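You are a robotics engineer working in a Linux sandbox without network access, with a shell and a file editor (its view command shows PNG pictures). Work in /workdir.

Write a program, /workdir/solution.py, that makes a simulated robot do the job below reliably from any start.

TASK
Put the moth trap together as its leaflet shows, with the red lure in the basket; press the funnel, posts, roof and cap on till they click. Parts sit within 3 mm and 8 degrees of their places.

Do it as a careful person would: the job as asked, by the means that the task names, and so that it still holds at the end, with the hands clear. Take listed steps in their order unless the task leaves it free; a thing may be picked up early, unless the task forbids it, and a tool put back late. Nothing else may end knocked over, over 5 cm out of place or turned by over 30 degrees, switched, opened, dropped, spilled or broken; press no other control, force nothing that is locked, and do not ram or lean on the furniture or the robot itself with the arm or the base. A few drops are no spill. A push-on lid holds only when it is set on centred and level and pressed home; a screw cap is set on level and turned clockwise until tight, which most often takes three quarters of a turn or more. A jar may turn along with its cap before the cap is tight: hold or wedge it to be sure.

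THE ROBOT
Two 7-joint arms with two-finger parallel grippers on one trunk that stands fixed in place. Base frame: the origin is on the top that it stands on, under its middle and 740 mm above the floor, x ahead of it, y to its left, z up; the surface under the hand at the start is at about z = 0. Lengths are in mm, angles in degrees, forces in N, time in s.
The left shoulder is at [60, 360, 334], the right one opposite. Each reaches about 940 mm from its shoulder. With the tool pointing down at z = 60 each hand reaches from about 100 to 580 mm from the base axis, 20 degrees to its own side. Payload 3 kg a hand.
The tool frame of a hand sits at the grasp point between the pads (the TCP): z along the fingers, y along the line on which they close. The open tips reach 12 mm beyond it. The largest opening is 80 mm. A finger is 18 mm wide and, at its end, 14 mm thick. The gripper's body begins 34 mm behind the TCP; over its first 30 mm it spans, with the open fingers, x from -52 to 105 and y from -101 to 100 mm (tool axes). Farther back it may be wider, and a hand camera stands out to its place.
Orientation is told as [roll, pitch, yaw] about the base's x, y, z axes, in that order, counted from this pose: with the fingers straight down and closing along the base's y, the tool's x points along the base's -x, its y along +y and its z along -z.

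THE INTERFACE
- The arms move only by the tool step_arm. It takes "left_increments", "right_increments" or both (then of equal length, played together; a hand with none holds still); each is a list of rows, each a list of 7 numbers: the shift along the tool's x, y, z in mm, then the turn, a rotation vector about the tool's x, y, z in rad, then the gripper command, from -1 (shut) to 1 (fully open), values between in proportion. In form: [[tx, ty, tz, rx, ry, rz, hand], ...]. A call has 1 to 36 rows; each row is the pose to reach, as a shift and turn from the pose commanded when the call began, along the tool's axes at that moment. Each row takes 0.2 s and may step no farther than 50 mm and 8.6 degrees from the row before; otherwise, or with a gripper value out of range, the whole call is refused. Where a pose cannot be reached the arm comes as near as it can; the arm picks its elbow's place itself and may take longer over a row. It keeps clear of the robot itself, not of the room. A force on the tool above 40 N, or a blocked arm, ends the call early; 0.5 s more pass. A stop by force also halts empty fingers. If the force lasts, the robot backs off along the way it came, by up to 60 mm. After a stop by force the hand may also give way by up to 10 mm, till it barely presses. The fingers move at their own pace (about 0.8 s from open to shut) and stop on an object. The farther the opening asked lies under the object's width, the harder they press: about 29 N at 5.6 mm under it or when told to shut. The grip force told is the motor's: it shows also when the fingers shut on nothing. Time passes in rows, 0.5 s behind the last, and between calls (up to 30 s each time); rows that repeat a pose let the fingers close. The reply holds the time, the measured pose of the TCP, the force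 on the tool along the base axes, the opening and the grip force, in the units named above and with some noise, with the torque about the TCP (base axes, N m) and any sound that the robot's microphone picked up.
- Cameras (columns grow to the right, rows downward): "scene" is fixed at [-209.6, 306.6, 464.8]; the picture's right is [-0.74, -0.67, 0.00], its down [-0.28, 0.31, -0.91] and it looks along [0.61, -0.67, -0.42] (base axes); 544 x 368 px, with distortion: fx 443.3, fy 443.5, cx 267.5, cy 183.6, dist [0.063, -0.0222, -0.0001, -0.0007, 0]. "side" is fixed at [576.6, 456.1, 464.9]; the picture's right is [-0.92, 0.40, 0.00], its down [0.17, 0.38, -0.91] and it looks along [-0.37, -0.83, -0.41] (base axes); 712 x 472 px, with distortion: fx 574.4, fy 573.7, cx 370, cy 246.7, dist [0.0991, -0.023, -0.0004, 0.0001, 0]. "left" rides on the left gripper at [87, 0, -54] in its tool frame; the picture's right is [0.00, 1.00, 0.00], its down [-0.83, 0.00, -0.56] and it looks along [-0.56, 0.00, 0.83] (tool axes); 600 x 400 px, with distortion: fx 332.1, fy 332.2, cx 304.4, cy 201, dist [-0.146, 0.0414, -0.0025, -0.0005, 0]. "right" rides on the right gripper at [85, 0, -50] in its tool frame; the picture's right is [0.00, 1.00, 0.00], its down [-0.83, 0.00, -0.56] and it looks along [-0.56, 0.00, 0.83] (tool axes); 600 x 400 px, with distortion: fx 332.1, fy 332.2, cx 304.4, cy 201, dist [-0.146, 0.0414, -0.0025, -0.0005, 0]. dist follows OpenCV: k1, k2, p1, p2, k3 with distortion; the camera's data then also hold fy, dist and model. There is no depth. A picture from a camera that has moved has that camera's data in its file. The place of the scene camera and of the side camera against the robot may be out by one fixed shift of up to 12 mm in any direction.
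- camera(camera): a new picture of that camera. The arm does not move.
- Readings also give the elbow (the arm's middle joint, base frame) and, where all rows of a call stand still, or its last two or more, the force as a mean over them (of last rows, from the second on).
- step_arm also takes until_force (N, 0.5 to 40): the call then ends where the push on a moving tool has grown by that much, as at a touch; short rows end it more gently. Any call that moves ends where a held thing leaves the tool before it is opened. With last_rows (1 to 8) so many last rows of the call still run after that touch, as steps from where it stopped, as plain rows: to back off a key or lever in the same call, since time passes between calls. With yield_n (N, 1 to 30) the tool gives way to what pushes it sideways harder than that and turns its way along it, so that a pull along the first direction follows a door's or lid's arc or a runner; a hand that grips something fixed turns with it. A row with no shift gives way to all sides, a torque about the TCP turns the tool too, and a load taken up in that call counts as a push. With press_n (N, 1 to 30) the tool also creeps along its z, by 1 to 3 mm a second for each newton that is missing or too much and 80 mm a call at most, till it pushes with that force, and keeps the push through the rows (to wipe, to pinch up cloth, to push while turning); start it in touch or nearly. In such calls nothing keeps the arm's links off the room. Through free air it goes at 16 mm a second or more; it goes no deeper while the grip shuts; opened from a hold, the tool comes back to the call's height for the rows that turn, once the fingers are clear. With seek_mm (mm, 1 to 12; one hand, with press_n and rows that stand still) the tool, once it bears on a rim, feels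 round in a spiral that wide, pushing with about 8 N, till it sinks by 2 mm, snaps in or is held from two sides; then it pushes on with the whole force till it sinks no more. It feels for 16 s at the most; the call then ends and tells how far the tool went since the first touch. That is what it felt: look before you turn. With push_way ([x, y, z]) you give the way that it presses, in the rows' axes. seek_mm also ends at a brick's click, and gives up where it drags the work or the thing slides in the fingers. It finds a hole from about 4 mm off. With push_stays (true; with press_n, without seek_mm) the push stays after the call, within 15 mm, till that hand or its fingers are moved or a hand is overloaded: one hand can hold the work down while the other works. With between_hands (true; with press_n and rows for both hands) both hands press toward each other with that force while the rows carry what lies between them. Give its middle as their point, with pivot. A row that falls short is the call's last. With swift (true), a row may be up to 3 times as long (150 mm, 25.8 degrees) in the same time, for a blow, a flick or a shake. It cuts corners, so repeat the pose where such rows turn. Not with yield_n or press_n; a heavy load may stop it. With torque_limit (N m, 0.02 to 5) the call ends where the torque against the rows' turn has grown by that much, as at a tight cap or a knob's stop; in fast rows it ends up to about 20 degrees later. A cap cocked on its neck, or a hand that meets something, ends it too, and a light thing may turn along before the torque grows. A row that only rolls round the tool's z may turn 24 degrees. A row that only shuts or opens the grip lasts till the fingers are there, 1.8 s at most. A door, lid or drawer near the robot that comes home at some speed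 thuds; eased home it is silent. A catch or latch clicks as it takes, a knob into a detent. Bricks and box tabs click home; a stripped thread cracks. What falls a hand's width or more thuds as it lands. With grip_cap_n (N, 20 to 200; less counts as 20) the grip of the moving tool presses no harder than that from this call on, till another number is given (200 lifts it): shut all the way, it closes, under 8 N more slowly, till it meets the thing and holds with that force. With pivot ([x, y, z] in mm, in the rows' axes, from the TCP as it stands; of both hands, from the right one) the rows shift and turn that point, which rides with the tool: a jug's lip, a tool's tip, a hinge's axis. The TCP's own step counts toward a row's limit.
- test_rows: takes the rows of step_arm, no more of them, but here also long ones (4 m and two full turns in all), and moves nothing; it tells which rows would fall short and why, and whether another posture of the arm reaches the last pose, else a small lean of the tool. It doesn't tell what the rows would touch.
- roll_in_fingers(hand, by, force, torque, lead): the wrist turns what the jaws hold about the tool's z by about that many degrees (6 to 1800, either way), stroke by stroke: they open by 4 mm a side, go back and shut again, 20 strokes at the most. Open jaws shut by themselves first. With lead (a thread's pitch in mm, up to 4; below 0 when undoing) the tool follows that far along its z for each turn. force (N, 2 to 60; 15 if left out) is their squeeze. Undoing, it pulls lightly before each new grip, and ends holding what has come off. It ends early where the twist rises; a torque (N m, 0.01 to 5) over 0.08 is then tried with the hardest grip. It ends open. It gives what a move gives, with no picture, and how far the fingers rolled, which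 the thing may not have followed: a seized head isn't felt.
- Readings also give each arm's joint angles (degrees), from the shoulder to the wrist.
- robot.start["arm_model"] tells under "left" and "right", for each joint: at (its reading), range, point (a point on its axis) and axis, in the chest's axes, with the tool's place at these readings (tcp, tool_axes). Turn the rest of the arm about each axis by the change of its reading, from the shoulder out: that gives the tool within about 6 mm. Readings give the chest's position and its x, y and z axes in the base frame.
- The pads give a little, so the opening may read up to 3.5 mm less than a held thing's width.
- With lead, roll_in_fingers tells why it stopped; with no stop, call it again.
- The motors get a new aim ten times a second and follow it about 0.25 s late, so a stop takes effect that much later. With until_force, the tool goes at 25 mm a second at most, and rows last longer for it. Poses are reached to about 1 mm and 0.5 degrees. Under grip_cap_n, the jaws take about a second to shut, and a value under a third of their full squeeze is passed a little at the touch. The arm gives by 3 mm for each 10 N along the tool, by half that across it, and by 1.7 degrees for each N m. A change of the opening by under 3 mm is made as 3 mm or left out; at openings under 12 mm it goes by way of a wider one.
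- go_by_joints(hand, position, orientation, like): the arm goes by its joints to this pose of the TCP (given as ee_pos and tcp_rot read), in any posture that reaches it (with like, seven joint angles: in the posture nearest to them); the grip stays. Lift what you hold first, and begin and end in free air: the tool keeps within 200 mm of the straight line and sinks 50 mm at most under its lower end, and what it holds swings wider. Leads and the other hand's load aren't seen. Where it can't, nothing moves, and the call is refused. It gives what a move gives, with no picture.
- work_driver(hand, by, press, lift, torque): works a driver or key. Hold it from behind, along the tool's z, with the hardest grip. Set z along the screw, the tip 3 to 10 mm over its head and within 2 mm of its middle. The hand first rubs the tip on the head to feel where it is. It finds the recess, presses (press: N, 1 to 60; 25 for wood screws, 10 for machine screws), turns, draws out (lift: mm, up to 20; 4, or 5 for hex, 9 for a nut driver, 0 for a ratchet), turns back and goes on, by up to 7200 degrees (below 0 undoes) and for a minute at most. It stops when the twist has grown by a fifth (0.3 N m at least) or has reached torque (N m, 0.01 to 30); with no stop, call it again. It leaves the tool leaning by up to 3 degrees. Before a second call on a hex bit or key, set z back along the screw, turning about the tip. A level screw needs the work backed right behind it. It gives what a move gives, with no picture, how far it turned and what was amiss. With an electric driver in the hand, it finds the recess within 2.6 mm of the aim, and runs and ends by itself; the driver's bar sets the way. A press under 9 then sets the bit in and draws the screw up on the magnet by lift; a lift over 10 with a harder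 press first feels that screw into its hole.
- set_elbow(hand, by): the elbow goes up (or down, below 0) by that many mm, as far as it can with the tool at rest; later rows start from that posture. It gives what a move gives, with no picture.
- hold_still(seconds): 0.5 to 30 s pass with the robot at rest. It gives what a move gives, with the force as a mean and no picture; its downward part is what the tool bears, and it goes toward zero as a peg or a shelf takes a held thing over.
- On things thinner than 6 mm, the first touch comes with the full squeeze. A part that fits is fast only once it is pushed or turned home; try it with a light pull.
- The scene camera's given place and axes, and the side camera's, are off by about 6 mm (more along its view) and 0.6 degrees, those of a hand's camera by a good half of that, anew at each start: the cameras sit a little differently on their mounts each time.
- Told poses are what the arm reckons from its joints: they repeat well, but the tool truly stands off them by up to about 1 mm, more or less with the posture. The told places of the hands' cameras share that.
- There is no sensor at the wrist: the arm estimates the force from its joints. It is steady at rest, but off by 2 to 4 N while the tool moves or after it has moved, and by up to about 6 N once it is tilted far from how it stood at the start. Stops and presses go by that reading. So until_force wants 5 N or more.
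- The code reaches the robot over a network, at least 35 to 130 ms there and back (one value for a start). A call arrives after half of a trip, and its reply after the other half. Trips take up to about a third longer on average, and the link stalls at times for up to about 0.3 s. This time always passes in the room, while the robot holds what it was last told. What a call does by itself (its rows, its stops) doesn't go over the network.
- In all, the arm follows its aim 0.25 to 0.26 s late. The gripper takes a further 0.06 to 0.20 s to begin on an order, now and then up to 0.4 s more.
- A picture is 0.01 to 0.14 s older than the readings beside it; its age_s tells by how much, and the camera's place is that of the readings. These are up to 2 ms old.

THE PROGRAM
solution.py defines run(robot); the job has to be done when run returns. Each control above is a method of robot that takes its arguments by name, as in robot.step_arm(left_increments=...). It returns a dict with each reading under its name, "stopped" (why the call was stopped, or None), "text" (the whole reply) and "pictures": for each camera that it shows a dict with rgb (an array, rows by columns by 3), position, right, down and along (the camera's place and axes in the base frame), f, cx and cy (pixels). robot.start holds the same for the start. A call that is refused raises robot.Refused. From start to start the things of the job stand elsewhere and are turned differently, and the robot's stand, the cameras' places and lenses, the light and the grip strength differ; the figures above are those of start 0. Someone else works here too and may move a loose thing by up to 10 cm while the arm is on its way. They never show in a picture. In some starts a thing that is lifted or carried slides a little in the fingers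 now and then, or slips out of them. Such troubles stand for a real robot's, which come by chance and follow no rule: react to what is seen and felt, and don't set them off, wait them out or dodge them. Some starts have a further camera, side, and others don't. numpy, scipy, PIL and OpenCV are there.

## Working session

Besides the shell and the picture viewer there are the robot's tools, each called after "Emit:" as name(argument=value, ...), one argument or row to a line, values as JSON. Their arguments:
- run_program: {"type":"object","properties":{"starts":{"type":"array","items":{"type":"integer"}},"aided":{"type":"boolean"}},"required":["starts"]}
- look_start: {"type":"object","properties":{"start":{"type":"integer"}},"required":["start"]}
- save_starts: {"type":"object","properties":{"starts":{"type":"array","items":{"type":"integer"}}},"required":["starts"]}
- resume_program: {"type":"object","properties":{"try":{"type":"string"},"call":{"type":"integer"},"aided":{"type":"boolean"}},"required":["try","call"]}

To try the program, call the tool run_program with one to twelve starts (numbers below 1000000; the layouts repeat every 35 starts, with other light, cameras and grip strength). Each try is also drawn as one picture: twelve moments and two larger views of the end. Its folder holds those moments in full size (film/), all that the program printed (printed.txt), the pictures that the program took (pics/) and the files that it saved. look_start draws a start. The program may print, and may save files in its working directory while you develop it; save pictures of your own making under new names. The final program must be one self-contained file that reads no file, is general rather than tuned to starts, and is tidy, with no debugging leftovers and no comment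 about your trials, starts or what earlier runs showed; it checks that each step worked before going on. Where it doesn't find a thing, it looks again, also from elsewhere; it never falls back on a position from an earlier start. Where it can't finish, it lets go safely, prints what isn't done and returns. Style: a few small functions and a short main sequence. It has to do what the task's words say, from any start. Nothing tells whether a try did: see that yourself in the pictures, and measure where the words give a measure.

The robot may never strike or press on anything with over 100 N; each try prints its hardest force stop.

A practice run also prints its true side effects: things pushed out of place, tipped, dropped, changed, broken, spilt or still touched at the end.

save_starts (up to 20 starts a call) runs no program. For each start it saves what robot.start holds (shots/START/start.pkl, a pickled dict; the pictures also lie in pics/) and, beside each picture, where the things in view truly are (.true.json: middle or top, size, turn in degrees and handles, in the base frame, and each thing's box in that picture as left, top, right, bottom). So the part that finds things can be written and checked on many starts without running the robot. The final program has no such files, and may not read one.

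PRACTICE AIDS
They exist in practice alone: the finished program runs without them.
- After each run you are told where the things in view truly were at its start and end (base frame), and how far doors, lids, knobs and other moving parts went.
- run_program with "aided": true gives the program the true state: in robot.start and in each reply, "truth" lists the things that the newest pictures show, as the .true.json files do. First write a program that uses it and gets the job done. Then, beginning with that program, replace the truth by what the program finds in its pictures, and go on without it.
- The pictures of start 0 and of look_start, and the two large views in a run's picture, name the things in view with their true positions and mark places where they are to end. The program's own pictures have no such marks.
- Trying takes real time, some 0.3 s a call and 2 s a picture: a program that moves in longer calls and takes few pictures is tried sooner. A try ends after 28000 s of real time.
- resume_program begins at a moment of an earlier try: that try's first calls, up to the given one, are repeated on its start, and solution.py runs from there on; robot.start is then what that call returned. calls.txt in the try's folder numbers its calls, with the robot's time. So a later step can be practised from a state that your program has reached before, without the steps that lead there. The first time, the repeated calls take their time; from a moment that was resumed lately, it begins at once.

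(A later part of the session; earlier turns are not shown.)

```bash
cd /workdir && cat dev/p1.py dev/p2.py
```

```text
"""Puts the moth trap together with the right arm, guided by its hand camera and its sense of force.

Lengths are in mm and angles in degrees. A pose is a 4 x 4 matrix in the base frame.
"""
from itertools import product

import cv2
import numpy as np
from scipy.ndimage import distance_transform_edt
from scipy.sparse.csgraph import dijkstra
from scipy.spatial.transform import Rotation


class Trouble(Exception):
    """A step did not work."""


class Lost(Trouble):
    """The held part is no longer in the fingers."""


# ---------------------------------------------------------------- poses and kinematics

def spin(axis, angle):
    """Rotation matrices about axis 0, 1 or 2, for one angle or an array of them."""
    angle = np.radians(angle)
    i, j = (axis + 1) % 3, (axis + 2) % 3
    m = np.zeros(np.shape(angle) + (3, 3))
    m[..., axis, axis] = 1
    m[..., i, i] = m[..., j, j] = np.cos(angle)
    m[..., j, i], m[..., i, j] = np.sin(angle), -np.sin(angle)
    return m


def frame(place=(0, 0, 0), turn=np.eye(3)):
    pose = np.eye(4)
    pose[:3, :3], pose[:3, 3] = turn, place
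    return pose


def nudge(change):
    """The pose for a small shift and a turn, given as six numbers."""
    return frame(change[:3], Rotation.from_rotvec(np.radians(change[3:])).as_matrix())


def carry(pose, points):
    return np.asarray(points) @ pose[:3, :3].T + pose[:3, 3]


def raised(pose, height):
    return frame((0, 0, height)) @ pose


def tilt_of(pose):
    return np.degrees(np.arccos(np.clip(pose[2, 2], -1, 1)))


def yaw_of(pose):
    return np.degrees(np.arctan2(pose[1, 0], pose[0, 0]))


def lying(pose):
    return 45 < tilt_of(pose) < 160


def slid(pose, toward):
    """A pose, shifted along the table and turned about the upright so that it comes nearest to another."""
    return frame((*toward[:2, 3], pose[2, 3]), spin(2, yaw_of(toward @ np.linalg.inv(pose))) @ pose[:3, :3])


DOWN = np.diag([-1.0, 1.0, -1.0])


def tool_pose(place, yaw=0, pitch=0, roll=0):
    return frame(place, spin(2, yaw) @ spin(1, pitch) @ spin(0, roll) @ DOWN)


SHOULDER = np.array([60.0, -360.0, 334.0])
UPPER_ARM, FOREARM, HAND = np.array([82.5, 0, 316]), np.array([-82.5, 0, 384]), np.array([-88.0, 0, 207])
LIMITS = np.array([[-164, -99, -164, 6, -164, -33, -209], [164, 99, 164, 174, 164, 179, 119]])


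def links(q):
    """(origin, axes) of the seven links at joint angles q; the last is the tool."""
    axes = [spin(2, q[..., 0])]
    for joint in range(1, 7):
        axes.append(axes[-1] @ spin(2 - joint % 2, q[..., joint]))
    elbow = SHOULDER + axes[2] @ UPPER_ARM
    wrist = elbow + axes[3] @ FOREARM
    shoulder = np.broadcast_to(SHOULDER, elbow.shape)
    return list(zip((shoulder, shoulder, elbow, elbow, wrist, wrist, wrist + axes[5] @ HAND), axes))


def slack(q):
    """How far the joints are from their nearest limit."""
    return np.minimum(q - LIMITS[0], LIMITS[1] - q).min(-1)


def dexterity(q):
    """How far the arm is from a singular posture, where it neither moves nor feels well."""
    origins, axes = zip(*links(q))
    origins, axes = np.array(origins)[[0, 0, 0, 3, 4, 4, 6]], np.array([m[..., 2 - joint % 2] for joint, m in enumerate(axes)])
    jacobian = np.concatenate([np.cross(axes, origins[-1] - origins) / 300, axes], -1)
    return np.linalg.svd(np.moveaxis(jacobian, 0, -1), compute_uv=False)[..., -1]


def postures(pose, step=3.0):
    """The joint angles that reach a tool pose, for every step of the last joint."""
    q7 = np.tile(np.arange(LIMITS[0, 6], LIMITS[1, 6], step), 2)
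    link6 = pose[:3, :3] @ spin(2, -q7)
    reach = pose[:3, 3] - link6 @ HAND - SHOULDER
    a, b = np.linalg.norm(UPPER_ARM), np.linalg.norm(FOREARM)
    with np.errstate(invalid="ignore"):
        bend = np.arccos(((reach ** 2).sum(1) - a * a - b * b) / (2 * a * b))
        q4 = np.degrees(bend + np.arccos(UPPER_ARM @ FOREARM / (a * b)))
        in4, in6 = spin(1, -q4) @ UPPER_ARM + FOREARM, np.einsum("nji,nj->ni", link6, reach)
        q5 = np.degrees(np.arcsin(-in6[:, 1] / in4[:, 0]))
    q5[len(q5) // 2:] = -q5[len(q5) // 2:] % 360 - 180
    q6 = np.arctan2(np.cos(np.radians(q5)) * in4[:, 0], in4[:, 2]) - np.arctan2(in6[:, 0], in6[:, 2])
    q6 = (np.degrees(q6) + 90) % 360 - 90
    m = link6 @ spin(1, -q6) @ spin(2, -q5) @ spin(1, -q4)
    q = np.concatenate([np.c_[np.degrees(np.arctan2(s * m[:, 1, 2], s * m[:, 0, 2])),
                              np.degrees(s * np.arccos(m[:, 2, 2].clip(-1, 1))),
                              np.degrees(np.arctan2(s * m[:, 2, 1], -s * m[:, 2, 0])), q4, q5, q6, q7]
                        for s in (1, -1)])
    return q[slack(q) > 1]


# ---------------------------------------------------------------- keeping clear

# Balls (x, y, z, radius) that cover each link, in its own axes.
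LINK_BALLS = [
    [(0, -70, 0, 60), (0, -25, -40, 58), (0, 0, -120, 58), (0, 0, -170, 58)],
    [(0, 70, 0, 60), (0, 25, 40, 58), (0, 0, 120, 58), (0, 0, 180, 58)],
    [(-82, 0, -70, 56), (0, 55, 0, 56)],
    [(0, -55, 0, 56), (-82, 0, 80, 58)],
    [(0, 0, -220, 58), (0, 45, -175, 50), (0, 82, -120, 34), (0, 90, -70, 36), (0, 80, 0, 52)],
    [(0, 0, 0, 52), (-45, 0, 0, 50), (-88, 0, -30, 50), (-88, 0, 25, 48)],
    [(0, 0, -130, 46), (0, -65, -122, 28), (87, 0, -58, 24), (50, 0, -78, 14), (-36, 0, -66, 22)]
    + [(0, y, z, r) for y in range(-80, 81, 32) for z, r in ((-56, 23), (-92, 29))],
]
# The wider berth that the controller keeps between the hand's ends and the robot's body.
HAND_GUARD = [(0, y, z, r) for y in (-80, 80) for z, r in ((-56, 55), (-92, 61))]
# Upright cylinders (x, y, radius, top) of the robot's fixed parts: both bases and the mast's foot.
STAND = [(60, -360, 74, 70), (60, -360, 62, 150), (0, -360, 92, 100), (30, 360, 130, 420), (-10, 0, 62, 100)]
MAST = [(-20 - 0.27 * z, 0, z, 36) for z in range(100, 800, 40)]
LEAFLET_LEAN = 0.5


def place_balls(origin, axes, balls):
    balls = np.array(balls, float)
    centres = origin[:, None] + np.einsum("nij,kj->nki", axes, balls[:, :3])
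    return np.concatenate([centres, np.broadcast_to(balls[:, 3:], centres.shape[:2] + (1,))], 2)


def finger_balls(opening):
    return [(0, side * (opening / 2 + y), z, r) for side in (-1, 1) for y, z, r in ((7, 3, 9), (10, -12, 12), (14, -26, 13))]


CELL = 3.0
TABLE = np.stack(np.meshgrid(np.arange(-45, 620, CELL), np.arange(-800, 420, CELL), 0.0, indexing="ij"), -1)[:, :, 0]
TABLE_X, TABLE_Y = TABLE[:, 0, 0], TABLE[0, :, 1]
COARSE = TABLE[::3, ::3]


class Room:
    """What the arm keeps clear of: the wall at a y, the leaflet's foot at an x, and heights on the coarse grid."""

    def __init__(self, wall, leaflet, heights):
        self.wall, self.leaflet, self.heights = wall, leaflet, heights
        free = np.arange(0, 400, 3 * CELL) >= heights[..., None]
        free[0, -1, 0] = False
        self.to_clutter = 3 * CELL * (distance_transform_edt(free) - 0.5)

    def clearance(self, q, obstacles, hand_balls, floor=0):
        """The smallest gap between the arm, with these further balls on its hand, and the room or itself."""
        chain = links(q)
        placed = [place_balls(*link, balls) for link, balls in zip(chain, LINK_BALLS[:6] + [LINK_BALLS[6] + hand_balls])]
        balls = np.concatenate(placed[2:], 1)
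        x, y, z, r = np.moveaxis(balls, 2, 0)
        cells = np.int32((balls[..., :3] - COARSE[0, 0]) / (3 * CELL) + 0.5).clip(0, np.array(self.to_clutter.shape) - 1)
        gaps = [z - floor, y - self.wall, (self.leaflet + LEAFLET_LEAN * z - x) / np.hypot(1, LEAFLET_LEAN),
                self.to_clutter[tuple(np.moveaxis(cells, 2, 0))]]
        for cx, cy, radius, top in STAND + obstacles:
            out, over = np.hypot(x - cx, y - cy) - radius, z - top
            gaps.append(np.hypot(out.clip(0), over.clip(0)) + np.maximum(out, over).clip(None, 0))
        far = np.concatenate(placed[4:] + [place_balls(*chain[6], HAND_GUARD)], 1)[:, :, None]
        near = np.concatenate(placed[:2] + [np.broadcast_to(MAST, (len(q), len(MAST), 4))], 1)[:, None]
        own = np.linalg.norm(far[..., :3] - near[..., :3], axis=3) - far[..., 3] - near[..., 3]
        return np.minimum((np.min(gaps, 0) - r).min(1), own.min((1, 2)) - 10)


JOINT_COST = np.array([1, 1.2, 0.7, 1.2, 0.5, 0.5, 0.2])


def route(start, goal, clearance, rng, margin=25):
    """Joint waypoints from start to goal along which the arm keeps the margin, save near the two ends."""
    ends = np.array([start, goal])
    end_gaps = clearance(ends) - 2

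    def free(q):
        from_ends = np.linalg.norm((q[:, None] - ends) * JOINT_COST, axis=2)
        upright = links(q)[-1][1][:, 2, 2] < max(-0.5, links(ends)[-1][1][:, 2, 2].max() + 0.1)
        return upright & (clearance(q) >= np.minimum(margin, (end_gaps + 0.4 * from_ends).min(1)))

    def passable(a, b):
        return free(np.linspace(a, b, 3 + int(np.abs((b - a) * JOINT_COST).max() / 2))).all()

    if passable(start, goal):
        return [goal]
    share = rng.uniform(-0.3, 1.3, (900, 1)).clip(0, 1)
    nodes = start + share * (goal - start) + rng.normal(size=(900, 7)) * rng.uniform(3, 30, (900, 1))
    nodes = nodes[slack(nodes) > 3]
    nodes = np.concatenate([ends, nodes[free(nodes)][:220]])
    cost = np.linalg.norm((nodes[:, None] - nodes) * JOINT_COST, axis=2) + 8
    cost += cost ** 2 / 400
    checked = set()
    for _ in range(1200):
        length, before = dijkstra(cost, indices=1, return_predecessors=True)
        if np.isinf(length[0]):
            break
        path = [0]
        while path[-1] != 1:
            path.append(before[path[-1]])
        for i, j in set(zip(path, path[1:])) - checked:
            checked.add((i, j))
            if not passable(nodes[i], nodes[j]):
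                cost[i, j] = cost[j, i] = np.inf
                break
        else:
            return list(nodes[path[1:]])
    return None


# ---------------------------------------------------------------- the arm

class Arm:
    """The right arm: where it is, what it carries, and its moves."""

    def __init__(self, robot, obstacles):
        self.robot, self.obstacles, self.rng = robot, obstacles, np.random.default_rng(0)
        self.room = Room(SHOULDER[1] - 170, 460, np.where(COARSE[..., 0] > 200, 160, 0))
        self.load, self.held_width, self.grip, self.heard, self.shunned = [], 0, 1.0, "", []
        self.take(robot.start)

    def take(self, reply):
        roll, pitch, yaw = reply["right_tcp_rot"]
        self.pose = tool_pose(reply["right_ee_pos"], yaw, pitch, roll)
        self.q, self.opening = np.array(reply["right_joint angles"]), reply["right_opening"]
        self.stopped = reply["stopped"]
        self.heard += reply["text"]
        TRACE(self, reply)  #dev
        if self.load and self.grip < -0.99 and ("left the tool" in reply["text"] or self.opening < self.held_width - 4):
            raise Lost("the part slipped out of the fingers")

    def clearance(self, q):
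        return self.room.clearance(q, self.obstacles(), finger_balls(self.opening) + self.load)

    def rate(self, pose, rise=0, fingers=None):
        """What it costs to work at a tool pose, and the joint angles for that pose raised by rise.

        Fingers is the opening and the obstacles that the fingers have to keep clear of at the pose itself.
        """
        low, high = postures(pose), postures(raised(pose, rise))
        if not len(low) or not len(high):
            return np.inf, None
        high = high[np.abs(low[:, None] - high).sum(2).argmin(1)]
        lean = np.abs(np.sin(np.radians(low[:, 1])) * np.sin(np.radians(low[:, 2])))
        cost = (2 * (8 - np.minimum(slack(low), slack(high))).clip(0) + 60 * lean + 20 * (np.abs(low[:, 4]) > 90)
                + 0.03 * (np.abs(high - self.q) * JOINT_COST).sum(1) + 3 * (np.abs(low - high).max(1) - 30).clip(0))
        for q in self.shunned:
            cost += 25 * (np.abs(high - q).max(1) < 20)
        few = np.argsort(cost)[:30]
        low, high, cost = low[few], high[few], cost[few]
        gap = np.minimum(self.room.clearance(low, self.obstacles(), []), self.clearance(high) + 5)
        if fingers:
            gap = np.minimum(gap, self.room.clearance(low, fingers[1], finger_balls(fingers[0]), -50) + 12)
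        cost += 150 * (0.22 - dexterity(low)).clip(0) + 0.7 * (22 - gap).clip(0) + 4 * (10 - gap).clip(0)
        self.why = gap[cost.argmin()], dexterity(low)[cost.argmin()]  #dev
        return (cost.min(), high[cost.argmin()]) if gap[cost.argmin()] > -3 else (np.inf, None)

    def cheapest(self, options, rise=0, fingers=None):
        """Of (pose, cost) options, the whole cost of the best one, its index, and the joint angles over it."""
        best = (np.inf, None, None)
        for index, (pose, extra) in sorted(enumerate(options), key=lambda option: option[1][1]):
            if best[0] > extra + 3:
                cost, q = self.rate(pose, rise, fingers)
                if cost + extra < best[0]:
                    best = (cost + extra, index, q)
                    self.best_why = self.why  #dev
        return best

    def approach(self, options, rise=0, fingers=None):
        """Goes over the best of these (pose, cost) options and tells its index."""
        for _ in range(3):
            cost, index, q = self.cheapest(options, rise, fingers)
            if q is None:
                break
            LOG("   choose", round(cost), "gap, dex", np.round(self.best_why, 2).tolist(), q.round())  #dev
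            if self.travel(q):
                return index
            self.shunned.append(q)
        raise Trouble("the arm cannot get there without touching something")

    def travel(self, goal):
        """Goes to these joint angles, round whatever is in the way; tells whether the arm has got there."""
        for margin in (20, 20, 15, 15, 10, 10):
            waypoints = route(self.q, goal, self.clearance, self.rng, margin)
            if waypoints is not None and all(self.swing(q) for q in waypoints):
                return True
        return False

    def swing(self, goal):
        """Turns the joints evenly to these angles; tells whether the arm has followed."""
        pieces = 1 + int(np.abs((goal - self.q) * JOINT_COST).max() / 45)
        for q in np.linspace(self.q, goal, pieces + 1)[1:]:
            place, axes = links(q)[-1]
            angles = Rotation.from_matrix(axes @ DOWN).as_euler("xyz", degrees=True)
            try:
                self.take(self.robot.go_by_joints(hand="right", position=place.tolist(),
                                                  orientation=angles.tolist(), like=q.tolist()))
            except self.robot.Refused:
                LOG("   refused", q.round(), self.clearance(q[None]))  #dev
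                between = np.linspace(self.q, q, 3 + min(33, int(np.abs(q - self.q).sum() / 7)))[1:]
                self.follow([frame(*links(step)[-1]) for step in between])
            if self.stopped:
                raise Trouble("the arm was stopped on its way")
            if max(np.linalg.norm(a[0] - b[0]) for a, b in zip(links(q), links(self.q))) > 50 or abs(q[4] - self.q[4]) > 60:
                LOG("   strayed", q.round())  #dev
                return False
        return True

    def follow(self, poses, **options):
        """Takes the tool through poses that lie close to each other, one in each row."""
        changes = np.linalg.inv(self.pose) @ poses
        rows = np.c_[changes[:, :3, 3], Rotation.from_matrix(changes[:, :3, :3]).as_rotvec(), np.full(len(poses), self.grip)]
        self.take(self.robot.step_arm(right_increments=rows.tolist(), **options))

    def step(self, goal, pace=15, wait=0, **options):
        """Moves the tool straight to a pose, by pace mm a row, and stays for wait rows."""
        change = np.linalg.inv(self.pose) @ goal
        change = np.r_[change[:3, 3], Rotation.from_matrix(change[:3, :3]).as_rotvec(degrees=True)]
        count = 1 + int(max(np.linalg.norm(change[:3]) / pace, np.linalg.norm(change[3:]) / 6))
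        shares = np.r_[np.linspace(0, 1, min(count, 36 - wait) + 1)[1:], np.ones(wait)]
        self.follow([self.pose @ nudge(share * change) for share in shares], **options)

    def miss(self, goal):
        return np.linalg.norm(self.pose[:3, 3] - goal[:3, 3])

    def press(self, force, **options):
        """Pushes straight down for two seconds."""
        self.step(self.pose, wait=10, press_n=force, push_way=(-self.pose[2, :3]).tolist(), **options)

    def clicked(self):
        return "snap" in self.heard or "click" in self.heard

    def open_to(self, width):
        self.grip = float(np.clip(width / 40 - 1, -1, 1))
        self.step(self.pose)


def park_left_arm(robot):
    """Lifts the left hand and takes it to its own side."""
    reply = robot.start
    for goal in ([*reply["left_ee_pos"][:2], 450], [400, 380, 480]):
        roll, pitch, yaw = reply["left_tcp_rot"]
        shift = carry(np.linalg.inv(tool_pose(reply["left_ee_pos"], yaw, pitch, roll)), goal)
        shares = np.linspace(0, 1, 2 + int(np.linalg.norm(shift) / 40))[1:]
        reply = robot.step_arm(left_increments=[[*(share * shift).tolist(), 0, 0, 0, 1] for share in shares])
    if reply["left_ee_pos"][1] < 250:
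        raise Trouble("the left arm does not get out of the way")
```

```bash
cd /workdir && cat dev/p3.py dev/p4.py
```

```text
# ---------------------------------------------------------------- the parts

class Shape:
    """A body made of outlines of (radius, height), each turned about an upright axis at an offset along x."""

    def __init__(self, outline, socket=()):
        self.outlines = [(0, outline)] + [(side * SOCKETS_AT, socket) for side in (-1, 1) if socket]
        self.radius, self.height = np.max(outline + list(socket), 0)
        self.sections = []
        for offset, corners in self.outlines:
            section = np.zeros((900, 900), np.uint8)
            cv2.fillPoly(section, [np.int32([(10 * r if r else -9, 10 * z + 10) for r, z in corners])], 1)
            self.sections.append((offset, cv2.erode(section, np.ones((3, 3))) > 0))

    def holds(self, points):
        x, y, z = np.moveaxis(points, -1, 0)
        return np.any([section[np.int32(10 * z + 10.5).clip(0, 899), np.int32(10 * np.hypot(x - offset, y)).clip(0, 899)]
                       for offset, section in self.sections], 0)

    def edges(self, eye):
        """Points on the rims and on the contours seen from the eye, and the directions of these lines."""
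        points, ways = [], []
        for offset, corners in self.outlines:
            x, y, z = eye - (offset, 0, 0)
            for (r0, z0), (r1, z1) in zip(corners, corners[1:] + corners[:1]):
                if r0:
                    around = spin(2, np.arange(0, 360, 6 if r0 > 25 else 12))
                    points.append(around @ (r0, 0, z0) + (offset, 0, 0))
                    ways.append(around[:, :, 1])
                if r0 and z1 - z0 > 4:
                    half = np.arccos(np.clip((r0 + (r1 - r0) * (z - z0) / (z1 - z0)) / np.hypot(x, y), -1, 1))
                    for side in spin(2, np.degrees(np.arctan2(y, x) + np.array([half, -half]))):
                        line, way = along(side @ (r0, 0, z0), side @ (r1, 0, z1))
                        points.append(line + (offset, 0, 0))
                        ways.append(way)
        return np.concatenate(points), np.concatenate(ways)


def along(start, end, gap=1.5):
    """Points spread along a line, and its direction at each."""
    length = np.linalg.norm(np.subtract(end, start))
    points = np.linspace(start, end, 3 + min(int(length / gap), 20))[1:-1]
    return points, np.tile(np.subtract(end, start) / length, (len(points), 1))


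class Fingers:
    """The two fingers at an opening, in the tool's frame."""

    PAD_EDGES = [((8.9, 9.4, -4.5), (8.9, 9.4, 9)), ((8.9, 14.3, -4.5), (8.9, 14.3, 9)), ((8, 7.9, -5.5), (-7, 7.9, -5.5)),
                 ((8.9, 1.5, 10), (8.9, 9, 10)), ((-7.8, 1.5, -5.5), (-7.8, 7.5, -5.5))]

    def __init__(self, opening):
        self.opening = opening

    def holds(self, points):
        x, y, z = np.moveaxis(points, -1, 0)
        y, flare = np.abs(y) - self.opening / 2, np.maximum(0, -5 - z)
        return (np.abs(x) < 10.5 + 0.15 * flare) & (z < 12) & (y > -1) & (y < 16 + 0.6 * flare)

    def edges(self, eye):
        lines = [along(*(np.add(ends, (0, self.opening / 2, 0)) * (1, side, 1)), gap=0.7)
                 for ends in self.PAD_EDGES for side in (-1, 1)]
        return [np.concatenate(column) for column in zip(*lines)]


SOCKETS_AT = 46
BUCKET = Shape([(0, 0), (42.1, 0), (49.8, 75), (52.4, 75), (52.4, 84.3), (46.7, 84.1), (39.5, 3.5), (0, 3.5)])
FUNNEL = Shape([(18.9, 0), (22, 0), (37, 26), (58, 26), (58, 29.9), (33.8, 29.9)],
               [(5.1, 29.9), (9.4, 29.9), (9.4, 42), (5.1, 42)])
POST = Shape([(0, 0), (3.9, 0), (4.9, 1.3), (4.9, 12.9), (6.9, 12.9), (6.9, 57), (4.9, 57), (4.9, 68.7), (3.9, 70), (0, 70)])
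ROOF = Shape([(12.1, 0), (67.9, 0), (67.9, 3.8), (19.9, 3.8), (19.9, 15.7), (12.1, 15.7)],
             [(5.4, 3.8), (8.9, 3.8), (8.9, 10.5), (5.4, 10.5)])
BASKET = Shape([(0, 0), (10.7, 0), (11.6, 1.2), (11.6, 29.5), (15.9, 29.5), (15.9, 33.5), (11.6, 33.5), (11.6, 41.8),
                (8.8, 42.6), (8.8, 4), (0, 4)])
LURE = Shape([(0, 0), (5.9, 0), (5.9, 30.3), (0, 30.3)])
CAP = Shape([(0, 10), (12, 10), (12, 0), (15.4, 0), (15.5, 11.9), (7, 13.4), (4.7, 20.8), (8, 20.8), (8, 23.9), (0, 23.9)])


# ---------------------------------------------------------------- seeing

def camera_pose(picture):
    axes = np.transpose([picture["right"], picture["down"], picture["along"]])
    return frame(picture["position"], Rotation.from_matrix(axes).as_matrix())


class View:
    """A picture of the hand camera, with the poses of the camera and the tool."""

    def __init__(self, picture, eye, tool, opening):
        self.picture, self.eye, self.tool, self.opening = picture, eye, tool, opening
        sharp = edge_maps(picture["rgb"])
        self.edges = [sharp, cv2.GaussianBlur(sharp, (0, 0), 1) * 1.3, cv2.GaussianBlur(sharp, (0, 0), 2) * 2]

    def project(self, points):
        x, y, z = np.moveaxis(carry(np.linalg.inv(self.eye), points), -1, 0)
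        x, y = x / np.maximum(z, 1e-3), y / np.maximum(z, 1e-3)
        k1, k2, p1, p2, k3 = self.picture["dist"]
        r = np.minimum(x * x + y * y, 2)
        gain = 1 + r * (k1 + r * (k2 + r * k3)) + 2 * (p1 * y + p2 * x).clip(-0.1, 0.1)
        return np.stack([self.picture["f"] * (x * gain + p2 * r) + self.picture["cx"],
                         self.picture["fy"] * (y * gain + p1 * r) + self.picture["cy"]], -1)

    def shows(self, points, solids=()):
        """Which points lie in the picture and are not hidden by these (shape, pose) pairs."""
        seen = (np.abs(self.project(points) / self.picture["rgb"].shape[1::-1] - 0.5) < 0.49).all(-1)
        rays = self.eye[:3, 3] - points[seen]
        rays = points[seen, None] + (rays / np.linalg.norm(rays, axis=1)[:, None])[:, None] * RAY_STEPS[:, None]
        for shape, pose in solids:
            open_rays = ~shape.holds(carry(np.linalg.inv(pose), rays)).any(1)
            seen[seen], rays = open_rays, rays[open_rays]
        return seen


def edge_maps(rgb):
    """How sharp an edge lies at each pixel, from 0 to 1, in one picture for each of eight directions."""
    image = cv2.GaussianBlur(np.float32(rgb), (0, 0), 0.8)
    across, down = (cv2.Sobel(image, -1, *order, scale=1 / 8) for order in ((1, 0), (0, 1)))
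    grain = 1.5 + 0.025 * cv2.blur(image.mean(2), (9, 9))
    maps = []
    for angle in np.arange(8) * np.pi / 8:
        way = np.array([np.cos(angle), np.sin(angle)])
        offsets = np.stack(np.meshgrid(*[np.arange(-3, 4)] * 2), -1)
        beside, ahead = offsets @ (-way[1], way[0]), offsets @ way
        stroke = np.exp(-(ahead / 2.5) ** 2 - (beside / 0.5) ** 2)
        slope = np.linalg.norm(cv2.filter2D(np.float32(way[0] * down - way[1] * across), -1, stroke / stroke.sum()), axis=2)
        nearby = cv2.dilate(slope, np.ones((7, 7)))
        maps.append(slope ** 2 / (nearby + 1e-6) / (nearby + grain))
    return np.concatenate(maps)


RAY_STEPS = np.r_[np.arange(1, 20, 0.7), np.arange(20, 190, 1.7)]


def fit(view, bodies, pose, spread, hiding=()):
    """Lays (shape, relative pose) bodies onto the picture's edges, from a pose that is known to within spread.

    Gives the pose and how well the edges agree, from 0 to 1. With hiding=None every edge counts as seen.
    """
    rng, spread = np.random.default_rng(0), np.array(spread, float)
    change, quality = np.zeros(6), 0.0
    for scope, count, blurs in ((1.3, 8000, (2, 1, 1)), (0.25, 800, (1, 1, 0, 0)), (0.08, 400, (0, 0, 0, 0, 0))):
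        now = pose @ nudge(change)
        lines = [(shape.edges(carry(np.linalg.inv(now @ place), view.eye[:3, 3])), place) for shape, place in bodies]
        points = np.concatenate([carry(place, line[0]) for line, place in lines])
        ways = np.concatenate([line[1] @ place[:3, :3].T for line, place in lines])
        solids = [] if hiding is None else [(Fingers(view.opening), view.tool), *hiding, *((s, now @ p) for s, p in bodies)]
        seen = np.flatnonzero(view.shows(carry(now, points), solids))
        if len(seen) < 15:
            return pose, 0.0
        seen = rng.permutation(seen)[:200 if scope > 1 else 600]
        points, pixels = points[seen], view.project(carry(now, points[seen]))
        across, down = (view.project(carry(now, points + 0.01 * ways[seen])) - pixels).T
        slopes = np.array([view.project(carry(pose @ nudge(change + 0.01 * unit), points)) - pixels for unit in np.eye(6)]) / 0.01
        pixels[:, 1] += np.round(np.arctan2(down, across) * 8 / np.pi) % 8 * len(view.picture["rgb"])
        trials = rng.normal(size=(count, 6)) * spread * scope
        for blur in blurs:
            at = np.float32(pixels + np.tensordot(trials, slopes, 1))
            agreement = cv2.remap(view.edges[blur], at, None, cv2.INTER_LINEAR if blur else cv2.INTER_CUBIC).mean(1)
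            best = np.argsort((((trials + change) / spread) ** 2).sum(1) - 200 * agreement)[:20]
            step, quality = trials[best[0]], agreement[best[0]]
            scatter = rng.normal(size=(400, 20)) @ (trials[best] - trials[best].mean(0)) / 7
            trials = np.r_[trials[best], np.repeat(trials[best], 20, 0) + scatter]
        change += step
    return pose @ nudge(change), quality


# ---------------------------------------------------------------- finding things on the table

def from_above(view, image, height=0.0, grid=TABLE):
    """An image of the view, redrawn on the table's grid as if it lay at this height."""
    return cv2.remap(np.float32(image), np.float32(view.project(grid + (0, 0, height))), None, cv2.INTER_LINEAR)


def uncovered(view, solids):
    """1 at the pixels that neither the fingers nor these (shape, pose) pairs cover."""
    mask = np.ones(view.picture["rgb"].shape[:2], np.uint8)
    finger = np.array([(x, view.opening / 2 + y, z) for x in (-11, 12) for y, z in ((-1, 12), (16, 12), (-1, -20), (36, -30))])
    hulls = [carry(view.tool, finger * (1, side, 1)) for side in (-1, 1)]
    hulls += [carry(pose, shape.edges(np.array([1e3, 0, 0]))[0]) for shape, pose in solids]
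    for points in hulls:
        if view.shows(points).any():
            cv2.fillConvexPoly(mask, cv2.convexHull(np.int32(view.project(points).clip(-3000, 3000))), 0)
    return cv2.erode(mask, np.ones((7, 7)))


def log_colours(view):
    return np.log(cv2.blur(np.float32(view.picture["rgb"]), (3, 3)) + 4)


def table_colour(views):
    """The usual log colour of the stretch of table ahead of the arm."""
    points = TABLE[(TABLE_X > 200) & (TABLE_X < 440)][::4, (TABLE_Y > -500) & (TABLE_Y < 100)].reshape(-1, 3)
    pixels = [np.int32(view.project(points[view.shows(points)])) for view in views]
    return np.median(np.concatenate([log_colours(view)[at[:, 1], at[:, 0]] for view, at in zip(views, pixels)]), 0)


def likeness(view, grey, colour):
    """How much each pixel looks like a colour, from 0 to 1, where the table has the log colour grey."""
    red, light, blue = np.moveaxis(log_colours(view) - grey, 2, 0)
    red, blue = red - light, blue - light
    neutral = np.minimum(0.2 - np.abs(red), 0.35 + blue) / 0.1
    return {"yellow": np.minimum(-0.45 - blue, 0.5 - red) / 0.2, "green": (-0.06 - red) / 0.15, "red": (red - 0.45) / 0.25,
            "neutral": neutral, "white": np.minimum(neutral, 0.4 + light / 1.3), "grey": np.minimum(neutral, (0.6 - np.abs(light)) / 0.1)}[colour].clip(0, 1)


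def likely_places(views, grey, shape, colour, rest, known, allowed):
    """The poses, best first, at which a body in a rest pose, turned any way, is filled with its colour and ringed by another."""
    rests = [frame(turn=spin(2, turn)) @ rest for turn in range(0, 360, 20 if lying(rest) else 360)]
    masks = [uncovered(view, known) for view in views]
    images = [np.dstack([likeness(view, grey, colour) * mask, mask]) for view, mask in zip(views, masks)]
    low, high = np.percentile(carry(rest, shape.edges(np.array([1e3, 0, 0]))[0])[:, 2], (0, 100))
    heights = high - np.array([2, 0.3 * (high - low), 0.5 * (high - low), 0.8 * (high - low)])
    span = CELL * np.arange(-30, 31)
    scores = np.zeros((len(rests),) + allowed.shape)
    for height in heights:
        total = sum(from_above(view, image, height) for view, image in zip(views, images))
        plane = np.stack(np.meshgrid(span, span, height, indexing="ij"), -1)[:, :, 0]
        for score, turned in zip(scores, rests):
            inside = shape.holds(carry(np.linalg.inv(turned), plane))
            away = cv2.distanceTransform(np.uint8(~inside), cv2.DIST_L2, 3) * CELL
            fill, ring = (cv2.filter2D(total, -1, kernel / kernel.sum()) for kernel in (inside, (away > 5) & (away < 14)))
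            share = [both[..., 0] / (both[..., 1] + 1e-3) for both in (fill, ring)]
            score += (share[0] - share[1]) * np.minimum(fill[..., 1], ring[..., 1]).clip(0, 0.7) / 0.7 / len(heights)
    best = np.float32(scores.max(0) * allowed)
    peaks = np.argwhere((best == cv2.dilate(best, np.ones((7, 7)))) & (best > max(0.03, 0.3 * best.max())))
    peaks = sorted(map(tuple, peaks), key=lambda cell: -best[cell])[:12 if colour == "white" else 4]
    return [frame(TABLE[cell]) @ rests[scores[:, cell[0], cell[1]].argmax()] for cell in peaks]


def survey_room(views, grey):
    """The y of the wall's foot and the x of the leaflet's foot: where the grey of the table ends."""
    masks = [uncovered(view, []) for view in views]
    total = sum(from_above(view, np.dstack([(log_colours(view) - grey) * mask[..., None], mask])) for view, mask in zip(views, masks))
    red, light, blue = np.moveaxis(total[..., :3] / (total[..., 3:] + 1e-3), 2, 0)
    steps = [np.median((blue - red)[(TABLE_X > 200) & (TABLE_X < 450)], 0), np.median(light[:, (TABLE_Y > -400) & (TABLE_Y < -100)], 1)]
    steps = [np.convolve(profile, [1, 1, 1, 0, -1, -1, -1], "same") for profile in steps]
    return TABLE_Y[np.argmax(steps[0] * (TABLE_Y < -450))], TABLE_X[np.argmax(steps[1] * (TABLE_X > 380) * (TABLE_X < 600))]


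def clutter_heights(views, grey, known):
    """On every third cell of the grid, how high something other than the known parts may stand."""
    images = []
    for view in views:
        mask = uncovered(view, known)
        smooth = view.edges[0].reshape(8, *mask.shape).max(0) < 0.45
        calm = cv2.erode(np.uint8(smooth & (likeness(view, grey, "grey") > 0.3)), np.ones((3, 3)))
        _, patches, sizes, _ = cv2.connectedComponentsWithStats(calm, connectivity=4)
        images.append(np.dstack([calm * mask * (sizes[patches, 4] > 3000), mask]))
    standing, heights = True, 0
    for height in range(0, 260, 10):
        bare, seen = np.moveaxis(sum(from_above(view, image, height, COARSE) for view, image in zip(views, images)), 2, 0)
        standing = standing & (bare < 0.5) & ((seen > 0.5) | (height > 0))
        heights = heights + 10 * standing
    return cv2.morphologyEx(np.float32(heights), cv2.MORPH_OPEN, np.ones((3, 3)))
```

```bash
cd /workdir && sed -n 1,330p dev/p5.py
```

```text
# ---------------------------------------------------------------- the job

ALL_ROUND = range(0, 360, 15)
# Places of the tool (x, y, z), yaw and pitch from which the hand camera sees the table.
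OUTLOOKS = [((400, -400, 380), 0, 40), ((330, -300, 340), 0, 50), ((430, -220, 380), 0, 25),
            ((340, -100, 380), 20, 42), ((420, 0, 380), 20, 28), ((260, 80, 380), 55, 40)]
# Changes of these, for looking behind things.
DETOURS = [((0, 0, 0), 0, 0), ((110, 40, -30), 0, 15), ((-30, -90, -60), -15, 0)]
HOVER = 50
SURE = 0.27


def fingertip(tool):
    """The height of the lowest corner of the fingers at a tool pose."""
    return tool[2, 3] - np.abs(tool[2, :3]) @ (9, 0, 12)


def level_jaws(tool):
    return abs(tool[2, 1]) < 0.15


class Part:
    """A part of the trap: how it looks, where it is gripped, where it belongs, and where it is now.

    The fingers close on a width, at a distance off the part's axis, with their tips at a height over its foot.
    The foot of the part meets the trap at the height rim, slides in freely down to tight, and ends at its seat.
    After a fall it may rest at one of the tilts.
    """

    def __init__(self, name, shape, colour, width, off, tips, seat, rim, tight, clicks, tilts):
        self.name, self.shape, self.colour, self.clicks, self.tilts = name, shape, colour, clicks, tilts
        self.width, self.off, self.tips, self.opening = width, off, tips, min(width + 22, 80)
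        self.seat, self.rim, self.tight = frame(seat), rim, tight
        self.pose, self.placed, self.fallen, self.not_at = None, False, False, []
        self.sure = 0.19 if colour == "green" else SURE

    def rest(self, tilt=0):
        """Its pose, with its middle over the origin, when it rests on the table at this tilt."""
        turned = frame(turn=spin(1, tilt))
        return frame(-self.middle(turned) * (1, 1, 0) - (0, 0, self.bottom(turned))) @ turned

    def bottom(self, pose):
        return min(pose[2, 3] + z * pose[2, 2] - r * np.hypot(*pose[2, :2]) for r, z in self.shape.outlines[0][1])

    def middle(self, pose):
        return carry(pose, (0, 0, self.shape.height / 2))

    def grips(self, pose):
        """The tool poses, in the part's frame, by which it can be taken from this pose, each with a cost."""
        if self.shape is BUCKET:
            turns = [(around, yaw, 0) for around in ALL_ROUND for yaw in (90, 270)]
        elif self.shape is FUNNEL:
            turns = [(around, yaw + skew, abs(skew) / 4) for around in (0, 180) for yaw in (90, 270) for skew in range(-60, 61, 20)]
        elif self.shape is ROOF:
            turns = [(0, yaw + skew, 0) for yaw in (0, 180) for skew in range(-45, 46, 15)]
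        else:
            turns = [(0, yaw, 0) for yaw in ALL_ROUND]
        grips = []
        for (around, yaw, cost), pitch in product(turns, range(-180, 180, 12)):
            height = self.tips + spin(1, abs(pitch))[0] @ (12, 0, 9) if abs(pitch) < 100 else 3
            tool = pose @ frame(turn=spin(2, around)) @ tool_pose((self.off, 0, height), yaw, pitch)
            if tool[2, 2] < -0.47 and (level_jaws(tool) or tilt_of(pose) < 45):
                lift = max(0, self.bottom(pose) + 1.5 - fingertip(tool))
                grips.append((frame((0, 0, -0.7 * lift)) @ np.linalg.inv(pose) @ raised(tool, lift), cost + 0.35 * min(abs(pitch), 100)))
        return grips

    def low(self, hold):
        """How low its foot gets on the trap while it is so held: the fingers cannot follow the lure into the basket."""
        return self.rim + 5 - fingertip(np.linalg.inv(hold)) if self.shape is LURE else self.seat[2, 3]

    def over_seat(self, trap, foot):
        """Its pose over its place on the trap, with its foot at this height."""
        return trap @ frame((*self.seat[:2, 3], foot))

    def body(self):
        return self.shape, self.pose

    def cylinders(self):
        """Upright cylinders (x, y, radius, top) that cover the part."""
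        radius, height = self.shape.radius, self.shape.height
        if tilt_of(self.pose) > 10:
            return [(x, y, r, z + r) for x, y, z, r in self.balls(self.pose)]
        steps = {ROOF: [(0, radius, 4), (0, 20, height), (SOCKETS_AT, 9, 12), (-SOCKETS_AT, 9, 12)]}.get(self.shape, [(0, radius, height)])
        return [(*carry(self.pose, (x, 0, 0))[:2], r, self.pose[2, 3] + top) for x, r, top in steps]

    def balls(self, pose):
        """Balls (x, y, z, radius) that cover the part at a pose."""
        radius = min(self.shape.radius, 16)
        ring = spin(2, np.arange(0, 360, 30 if radius < self.shape.radius else 360)) @ (self.shape.radius - radius, 0, 0)
        return [(*carry(pose, spot + (0, 0, z)), radius) for spot in ring for z in np.arange(min(radius, 8), self.shape.height, 1.6 * radius)]


def trap_parts():
    """The parts in the order of the leaflet."""
    return [Part("bucket", BUCKET, "white", 6, 49.3, 64, (0, 0, 0), 0, 0, False, (0, 82)),
            Part("funnel", FUNNEL, "yellow", 18, SOCKETS_AT, 31.3, (0, 0, 58.6), 84.3, 60, True, (0,)),
            Part("first post", POST, "green", 14, 0, 38, (SOCKETS_AT, 0, 88.7), 100.6, 90.5, True, (90,)),
            Part("second post", POST, "green", 14, 0, 38, (-SOCKETS_AT, 0, 88.7), 100.6, 90.5, True, (90,)),
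            Part("roof", ROOF, "green", 39.5, 0, 5.3, (0, 0, 146), 158.7, 147.5, True, (0,)),
            Part("basket", BASKET, "white", 22, 0, 34.5, (0, 0, 132.7), 161.7, 161, False, (0, 82, 180)),
            Part("red lure", LURE, "red", 11, 0, 17, (0, 0, 137), 175.3, 137, False, (0, 90)),
            Part("cap", CAP, "yellow", 30, 0, 2.5, (0, 0, 167.3), 175.3, 169, True, (0, 90, 122, 180))]


class Bench:
    """The work place: the arm, its camera, the parts, and the trap that grows out of them."""

    def __init__(self, robot):
        self.robot, self.parts = robot, trap_parts()
        self.held = self.hold = self.trap = self.grey = None
        self.arm = Arm(robot, self.obstacles)
        self.mount = self.told_mount = np.linalg.inv(self.arm.pose) @ camera_pose(robot.start["pictures"]["right"])

    def others(self, *but):
        return [part for part in self.parts if part.pose is not None and part is not self.held and part not in but]

    def obstacles(self, *but):
        return [cylinder for part in self.others(*but) for cylinder in part.cylinders()]

    def built(self):
        return [part for part in self.parts if part.placed]

    def hiding(self, view, *but):
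        """The bodies, other than these parts and what is fast to them, that may hide something in this view."""
        but = [*but, *(self.built() if any(part.placed for part in but) else [])]
        return [part.body() for part in self.others(*but)] + ([(self.held.shape, view.tool @ self.hold)] if self.held else [])

    def deck(self):
        """The height and the radius of the flat top of the trap, as far as it is built."""
        shapes = [part.shape for part in self.built()]
        return (149.8, ROOF.radius) if ROOF in shapes else (88.5, FUNNEL.radius) if FUNNEL in shapes else (3.5, 40)

    # ------------------------------------------------------------ looking

    def look(self):
        picture = self.robot.camera(camera="right")["pictures"]["right"]
        self.arm.pose = camera_pose(picture) @ np.linalg.inv(self.told_mount)
        return View(picture, self.arm.pose @ self.mount, self.arm.pose, self.arm.opening)

    def look_round(self, shift=(0, 0, 0), turn=0, lean=0):
        """Views from all the outlooks that the arm can get to."""
        views = []
        for place, yaw, pitch in OUTLOOKS[::-1 if self.arm.pose[1, 3] > -150 else 1]:
            _, q = self.arm.rate(tool_pose(np.add(place, shift), yaw + turn, pitch + lean))
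            if q is not None and self.arm.travel(q):
                views.append(self.look())
        return views

    def calibrate(self, views):
        """Finds how the camera sits on the hand from where it sees the finger pads."""
        fits = [fit(view, [(Fingers(view.opening), np.eye(4))], view.tool, (4, 4, 4, 0.15, 0.15, 0.15), None) for view in views]
        errors = np.array([np.linalg.inv(pose) @ view.tool for view, (pose, quality) in zip(views, fits) if quality > 0.55])
        if not len(errors):
            raise Trouble("the camera does not see the fingers")
        self.mount = frame(np.median(errors[:, :3, 3], 0), Rotation.from_matrix(errors[:, :3, :3]).mean().as_matrix()) @ self.told_mount
        LOG("calibration", six(self.mount @ np.linalg.inv(self.told_mount)), [round(float(q), 2) for _, q in fits])  #dev
        for view in views:
            view.eye = view.tool @ self.mount

    def survey(self):
        """Looks over the table for the parts and for what stands about."""
        self.arm.open_to(80)
        views = self.look_round()
        self.calibrate(views)
        self.grey = table_colour(views)
        wall, leaflet = survey_room(views, self.grey)
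        self.arm.room.wall, self.arm.room.leaflet = wall, leaflet
        for part in sorted(self.parts, key=lambda part: -part.shape.radius):
            part.pose = self.spot(part, views, part.sure)
        heights = clutter_heights(views, self.grey, [part.body() for part in self.others()])
        x, y, _ = np.moveaxis(COARSE, 2, 0)
        self.arm.room = Room(wall, leaflet, heights * (x > 170) * (x < leaflet - 15) * (y > wall + 15))
        LOG("room", wall, leaflet)  #dev

    def match(self, view, part, pose, spread, turn=3, tilt=0.3):
        """The pose of a part in a view, close to the given one, and how sure that is."""
        hiding, middle = self.hiding(view, part), frame(part.middle(pose))
        body = np.linalg.inv(middle) @ pose
        found, quality = fit(view, [(part.shape, body)], middle, (spread, spread, 0.6 + tilt / 3, tilt, tilt, turn), hiding)
        return found @ body, quality * colour_share(view, self.grey, part.shape, part.colour, found @ body, hiding)

    def match_turned(self, view, part, pose, spread):
        """Like match, for a part that may be turned any way about the upright."""
        if lying(pose):
            turns = range(0, 360, 20)
        elif part.shape in (FUNNEL, ROOF):
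            turns, pose, spread = range(0, 180, 12), self.match(view, part, pose, spread)[0], 0.3
        else:
            turns = [0]
        middle = frame(part.middle(pose))
        poses = [middle @ frame(turn=spin(2, turn)) @ np.linalg.inv(middle) @ pose for turn in turns]
        return max((self.match(view, part, turned, spread, 6 if len(turns) > 1 else 0.1) for turned in poses), key=lambda result: result[1])

    def rests(self, part):
        """The poses, over the origin, in which a part may be found, each with the cells of the table where it may."""
        room, (x, y, _) = self.arm.room, np.moveaxis(TABLE, 2, 0)
        table = (x < room.leaflet - 5) & (y > room.wall + 5) & (y < 280)
        for cx, cy, radius, _ in STAND:
            table &= np.hypot(x - cx, y - cy) > radius
        standing = part.seat if part.placed else frame((0, 0, 4 if part.shape is POST else 0))
        rests = [(standing, table)]
        if part.fallen and not part.placed:
            rests += [(part.rest(tilt), table) for tilt in part.tilts if tilt]
            if self.trap is not None and part.shape.radius < 50:
                height, radius = self.deck()
                rests += [(raised(part.rest(tilt), height), np.hypot(x - self.trap[0, 3], y - self.trap[1, 3]) < radius) for tilt in part.tilts]
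        return rests

    def spot(self, part, views, sure):
        """Where these views show a part at least so surely, or None."""
        known, found = self.hiding(views[-1], part), []
        for rest, cells in self.rests(part):
            for guess in likely_places(views, self.grey, part.shape, part.colour, rest, known, cells):
                middle = part.middle(guess)
                near = sorted((view for view in views if view.shows(middle[None], [(Fingers(view.opening), view.tool)] + known)[0]),
                              key=lambda view: np.linalg.norm(view.project(middle) - (300, 170)))[:3]
                results = sorted(((*self.match(view, part, guess, 4, 10), view) for view in near), key=lambda result: -result[1])[:2]
                if results:
                    doubt = 0.05 * sum(np.linalg.norm(middle - place) < 20 for place in part.not_at)
                    found.append((np.mean([result[1] for result in results]) - doubt, slid(guess, results[0][0]), results[0][2]))
        quality, pose, view = max(found, key=lambda result: result[0], default=(0, None, None))
        LOG("   spot", part.name, [(round(float(f[0]), 2), *f[1][:3, 3].round().astype(int).tolist(), round(tilt_of(f[1]))) for f in sorted(found, key=lambda f: -f[0])[:5]])  #dev
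        return slid(pose, self.match_turned(view, part, pose, 1)[0]) if quality > sure else None

    def search(self, part):
        """Looks for a part from where the hand is, and then from more and more other places."""
        views = [self.look()]
        pose = self.spot(part, views, part.sure + 0.15)
        for detour in DETOURS:
            if pose is None:
                views += self.look_round(*detour)
                pose = self.spot(part, views, part.sure)
        if pose is None:
            raise Trouble("the %s is nowhere to be seen" % part.name)
        return pose

    def examine(self, view, part):
        """How a fallen part lies in a close view, and how sure that is. It may lean on something."""
        place = frame(part.middle(part.pose) * (1, 1, 0))
        cell = tuple(np.int32((place[:2, 3] - TABLE[0, 0, :2]) / CELL + 0.5).clip(0, np.array(TABLE.shape[:2]) - 1))
        guesses = [place @ rest for rest, cells in self.rests(part) if cells[cell] and abs(part.bottom(rest) - part.bottom(part.pose)) < 20]
        results = [(part.pose, *self.match(view, part, part.pose, 4, 6), 0.02)]
        results += [(guess, *self.match_turned(view, part, guess, 4), 0) for guess in guesses]
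        guess, pose, quality, _ = max(results, key=lambda result: result[2] + result[3])
        leaning, better = self.match(view, part, pose, 3, 5, tilt=7)
        LOG("   examine", [(round(tilt_of(r[1])), round(float(r[2]), 2)) for r in results], "lean", round(tilt_of(leaning)), round(float(better), 2))  #dev
        return (leaning, better) if better > quality + 0.1 else (slid(guess, pose), quality)

    def set_trap(self, pose):
        self.trap = slid(np.eye(4), pose)
        for part in self.built():
            part.pose = self.trap @ part.seat

    def see_trap(self, view, spread):
        """Measures the trap in a view: its pose there, or None if it is not where it was."""
        built = self.built()
        pose, quality = fit(view, [(part.shape, part.seat) for part in built], self.trap,
                            (spread, spread, 0.7, 0.3, 0.3, spread if len(built) > 1 else 0.001), self.hiding(view, *built))
        LOG("   trap", round(float(quality), 2), six(np.linalg.inv(self.trap) @ pose))  #dev
        if quality < SURE:
            return None
        self.set_trap(pose @ raised(np.eye(4), built[-1].seat[2, 3]))
        return pose

    def see_held(self, view):
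        """Measures how the part sits in the fingers. It may have slid down, or turned between the pads."""
        pivot = frame(view.tool[:3, 3], spin(2, yaw_of(view.tool @ frame(turn=spin(2, 90)))))
        body, hiding = np.linalg.inv(pivot) @ view.tool @ self.hold, [part.body() for part in self.others()]
        results = [(*fit(view, [(self.held.shape, body)], pivot, spread, hiding), doubt) for spread, doubt in (
            ((0.3, 0.3, 0.3, 0.2, 0.2, 0.3), 0), ((0.4, 0.6, 4, 5, 1.5, 1), 0.05), ((0.6, 5, 6, 8, 2, 3), 0.16))]
        pose, _, _ = max(results, key=lambda result: result[1] - result[2])
        LOG("   held", *[x for r in results for x in (round(float(r[1]), 2), six(np.linalg.inv(pivot) @ r[0]))])  #dev
        self.carry(np.linalg.inv(view.tool) @ pose @ body)

    def carry(self, hold):
        self.hold, self.arm.load, self.arm.held_width = hold, self.held.balls(hold), self.held.width

    def height_over_seat(self, part):
        """How far over its seat a picture shows a part that was let go over it; None if it is not there."""
        view, part.placed = self.look(), False
        trap = slid(self.trap, frame(self.trap[:3, 3], part.pose[:3, :3])) if part.shape is FUNNEL else self.see_trap(view, 1.5)
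        trap, hiding = self.trap if trap is None else trap, self.hiding(view, part)
        if part.shape is LURE:
            pose, quality = trap @ part.seat, 1
        else:
            spread = (1.5, 1.5, 1.5, 1.5, 1.5, 3) if part.shape is FUNNEL else (0.5, 0.5, 2.5, 1.5, 1.5, 0.5)
            pose, quality = max((fit(view, [(part.shape, np.eye(4))], part.over_seat(trap, foot), spread, hiding)
                                 for foot in np.arange(part.seat[2, 3], part.rim, 7)), key=lambda result: result[1])
        quality *= colour_share(view, self.grey, part.shape, part.colour, pose, hiding)
        LOG("   seated", round(float(quality), 2), six(np.linalg.inv(trap @ part.seat) @ pose))  #dev
        if quality < part.sure:
            return None
        part.placed = True
        self.set_trap(pose if part.shape is FUNNEL else self.trap)
        return (np.linalg.inv(trap @ part.seat) @ pose)[2, 3]

    # ------------------------------------------------------------ planning

    def site(self, part):
        """The place near a part that is in easy reach and leaves the hand room at the other parts."""
        room = self.arm.room
        places = np.r_[part.middle(part.pose)[None, :2], COARSE[..., :2].reshape(-1, 2)]
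        (x, y), reach = places.T, np.linalg.norm(places - SHOULDER[:2], axis=1)
        spare = [reach - 310, 600 - reach, room.leaflet - 85 - x, y - room.wall - 140, x - 190, 90 - y]
        for other in self.others(part):
            outward = other.pose[:2, 3] - SHOULDER[:2]
            leaning = max(0, 320 / np.linalg.norm(outward) - 1) * (other.shape.radius < 50)
            hand = np.linspace(0, 0.7 * leaning * outward, 8) + other.pose[:2, 3]
            need = max(100 if other.shape is POST else 125, other.shape.radius + 68)
            spare.append(np.linalg.norm(places[:, None] - hand, axis=2).min(1) - need)
        for lowest, need in ((0, 65), (70, 120)):
            clutter = np.r_[COARSE[room.heights > lowest], [(0, 1e4, 0)]]
            spare.append(np.linalg.norm(places[:, None] - clutter[:, :2], axis=2).min(1) - need)
        way = np.linalg.norm(places - places[0], axis=1)
        self.spare = np.min(spare, 0)  #dev
        return frame((*places[np.argmax(np.min(spare, 0).clip(None, 20) - 0.03 * way - 15 * (way > 0))], 0))

    def stopovers(self, part):
        """Poses, each with a cost, in which a part that cannot go straight on the trap may be put down."""
        if part.shape is BUCKET:
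            return [(self.site(part), 0)]
        if tilt_of(part.pose) < 45:
            return []
        site, (height, _) = self.site(part), self.deck()
        stops = [] if part.shape is POST else [(site, 50)] + [(self.trap @ frame((0, y, height)), 50) for y in (-46, 46)]
        if tilt_of(part.pose) < 160 and part.shape is CAP:
            return stops
        for turn in range(0, 360, 45):
```

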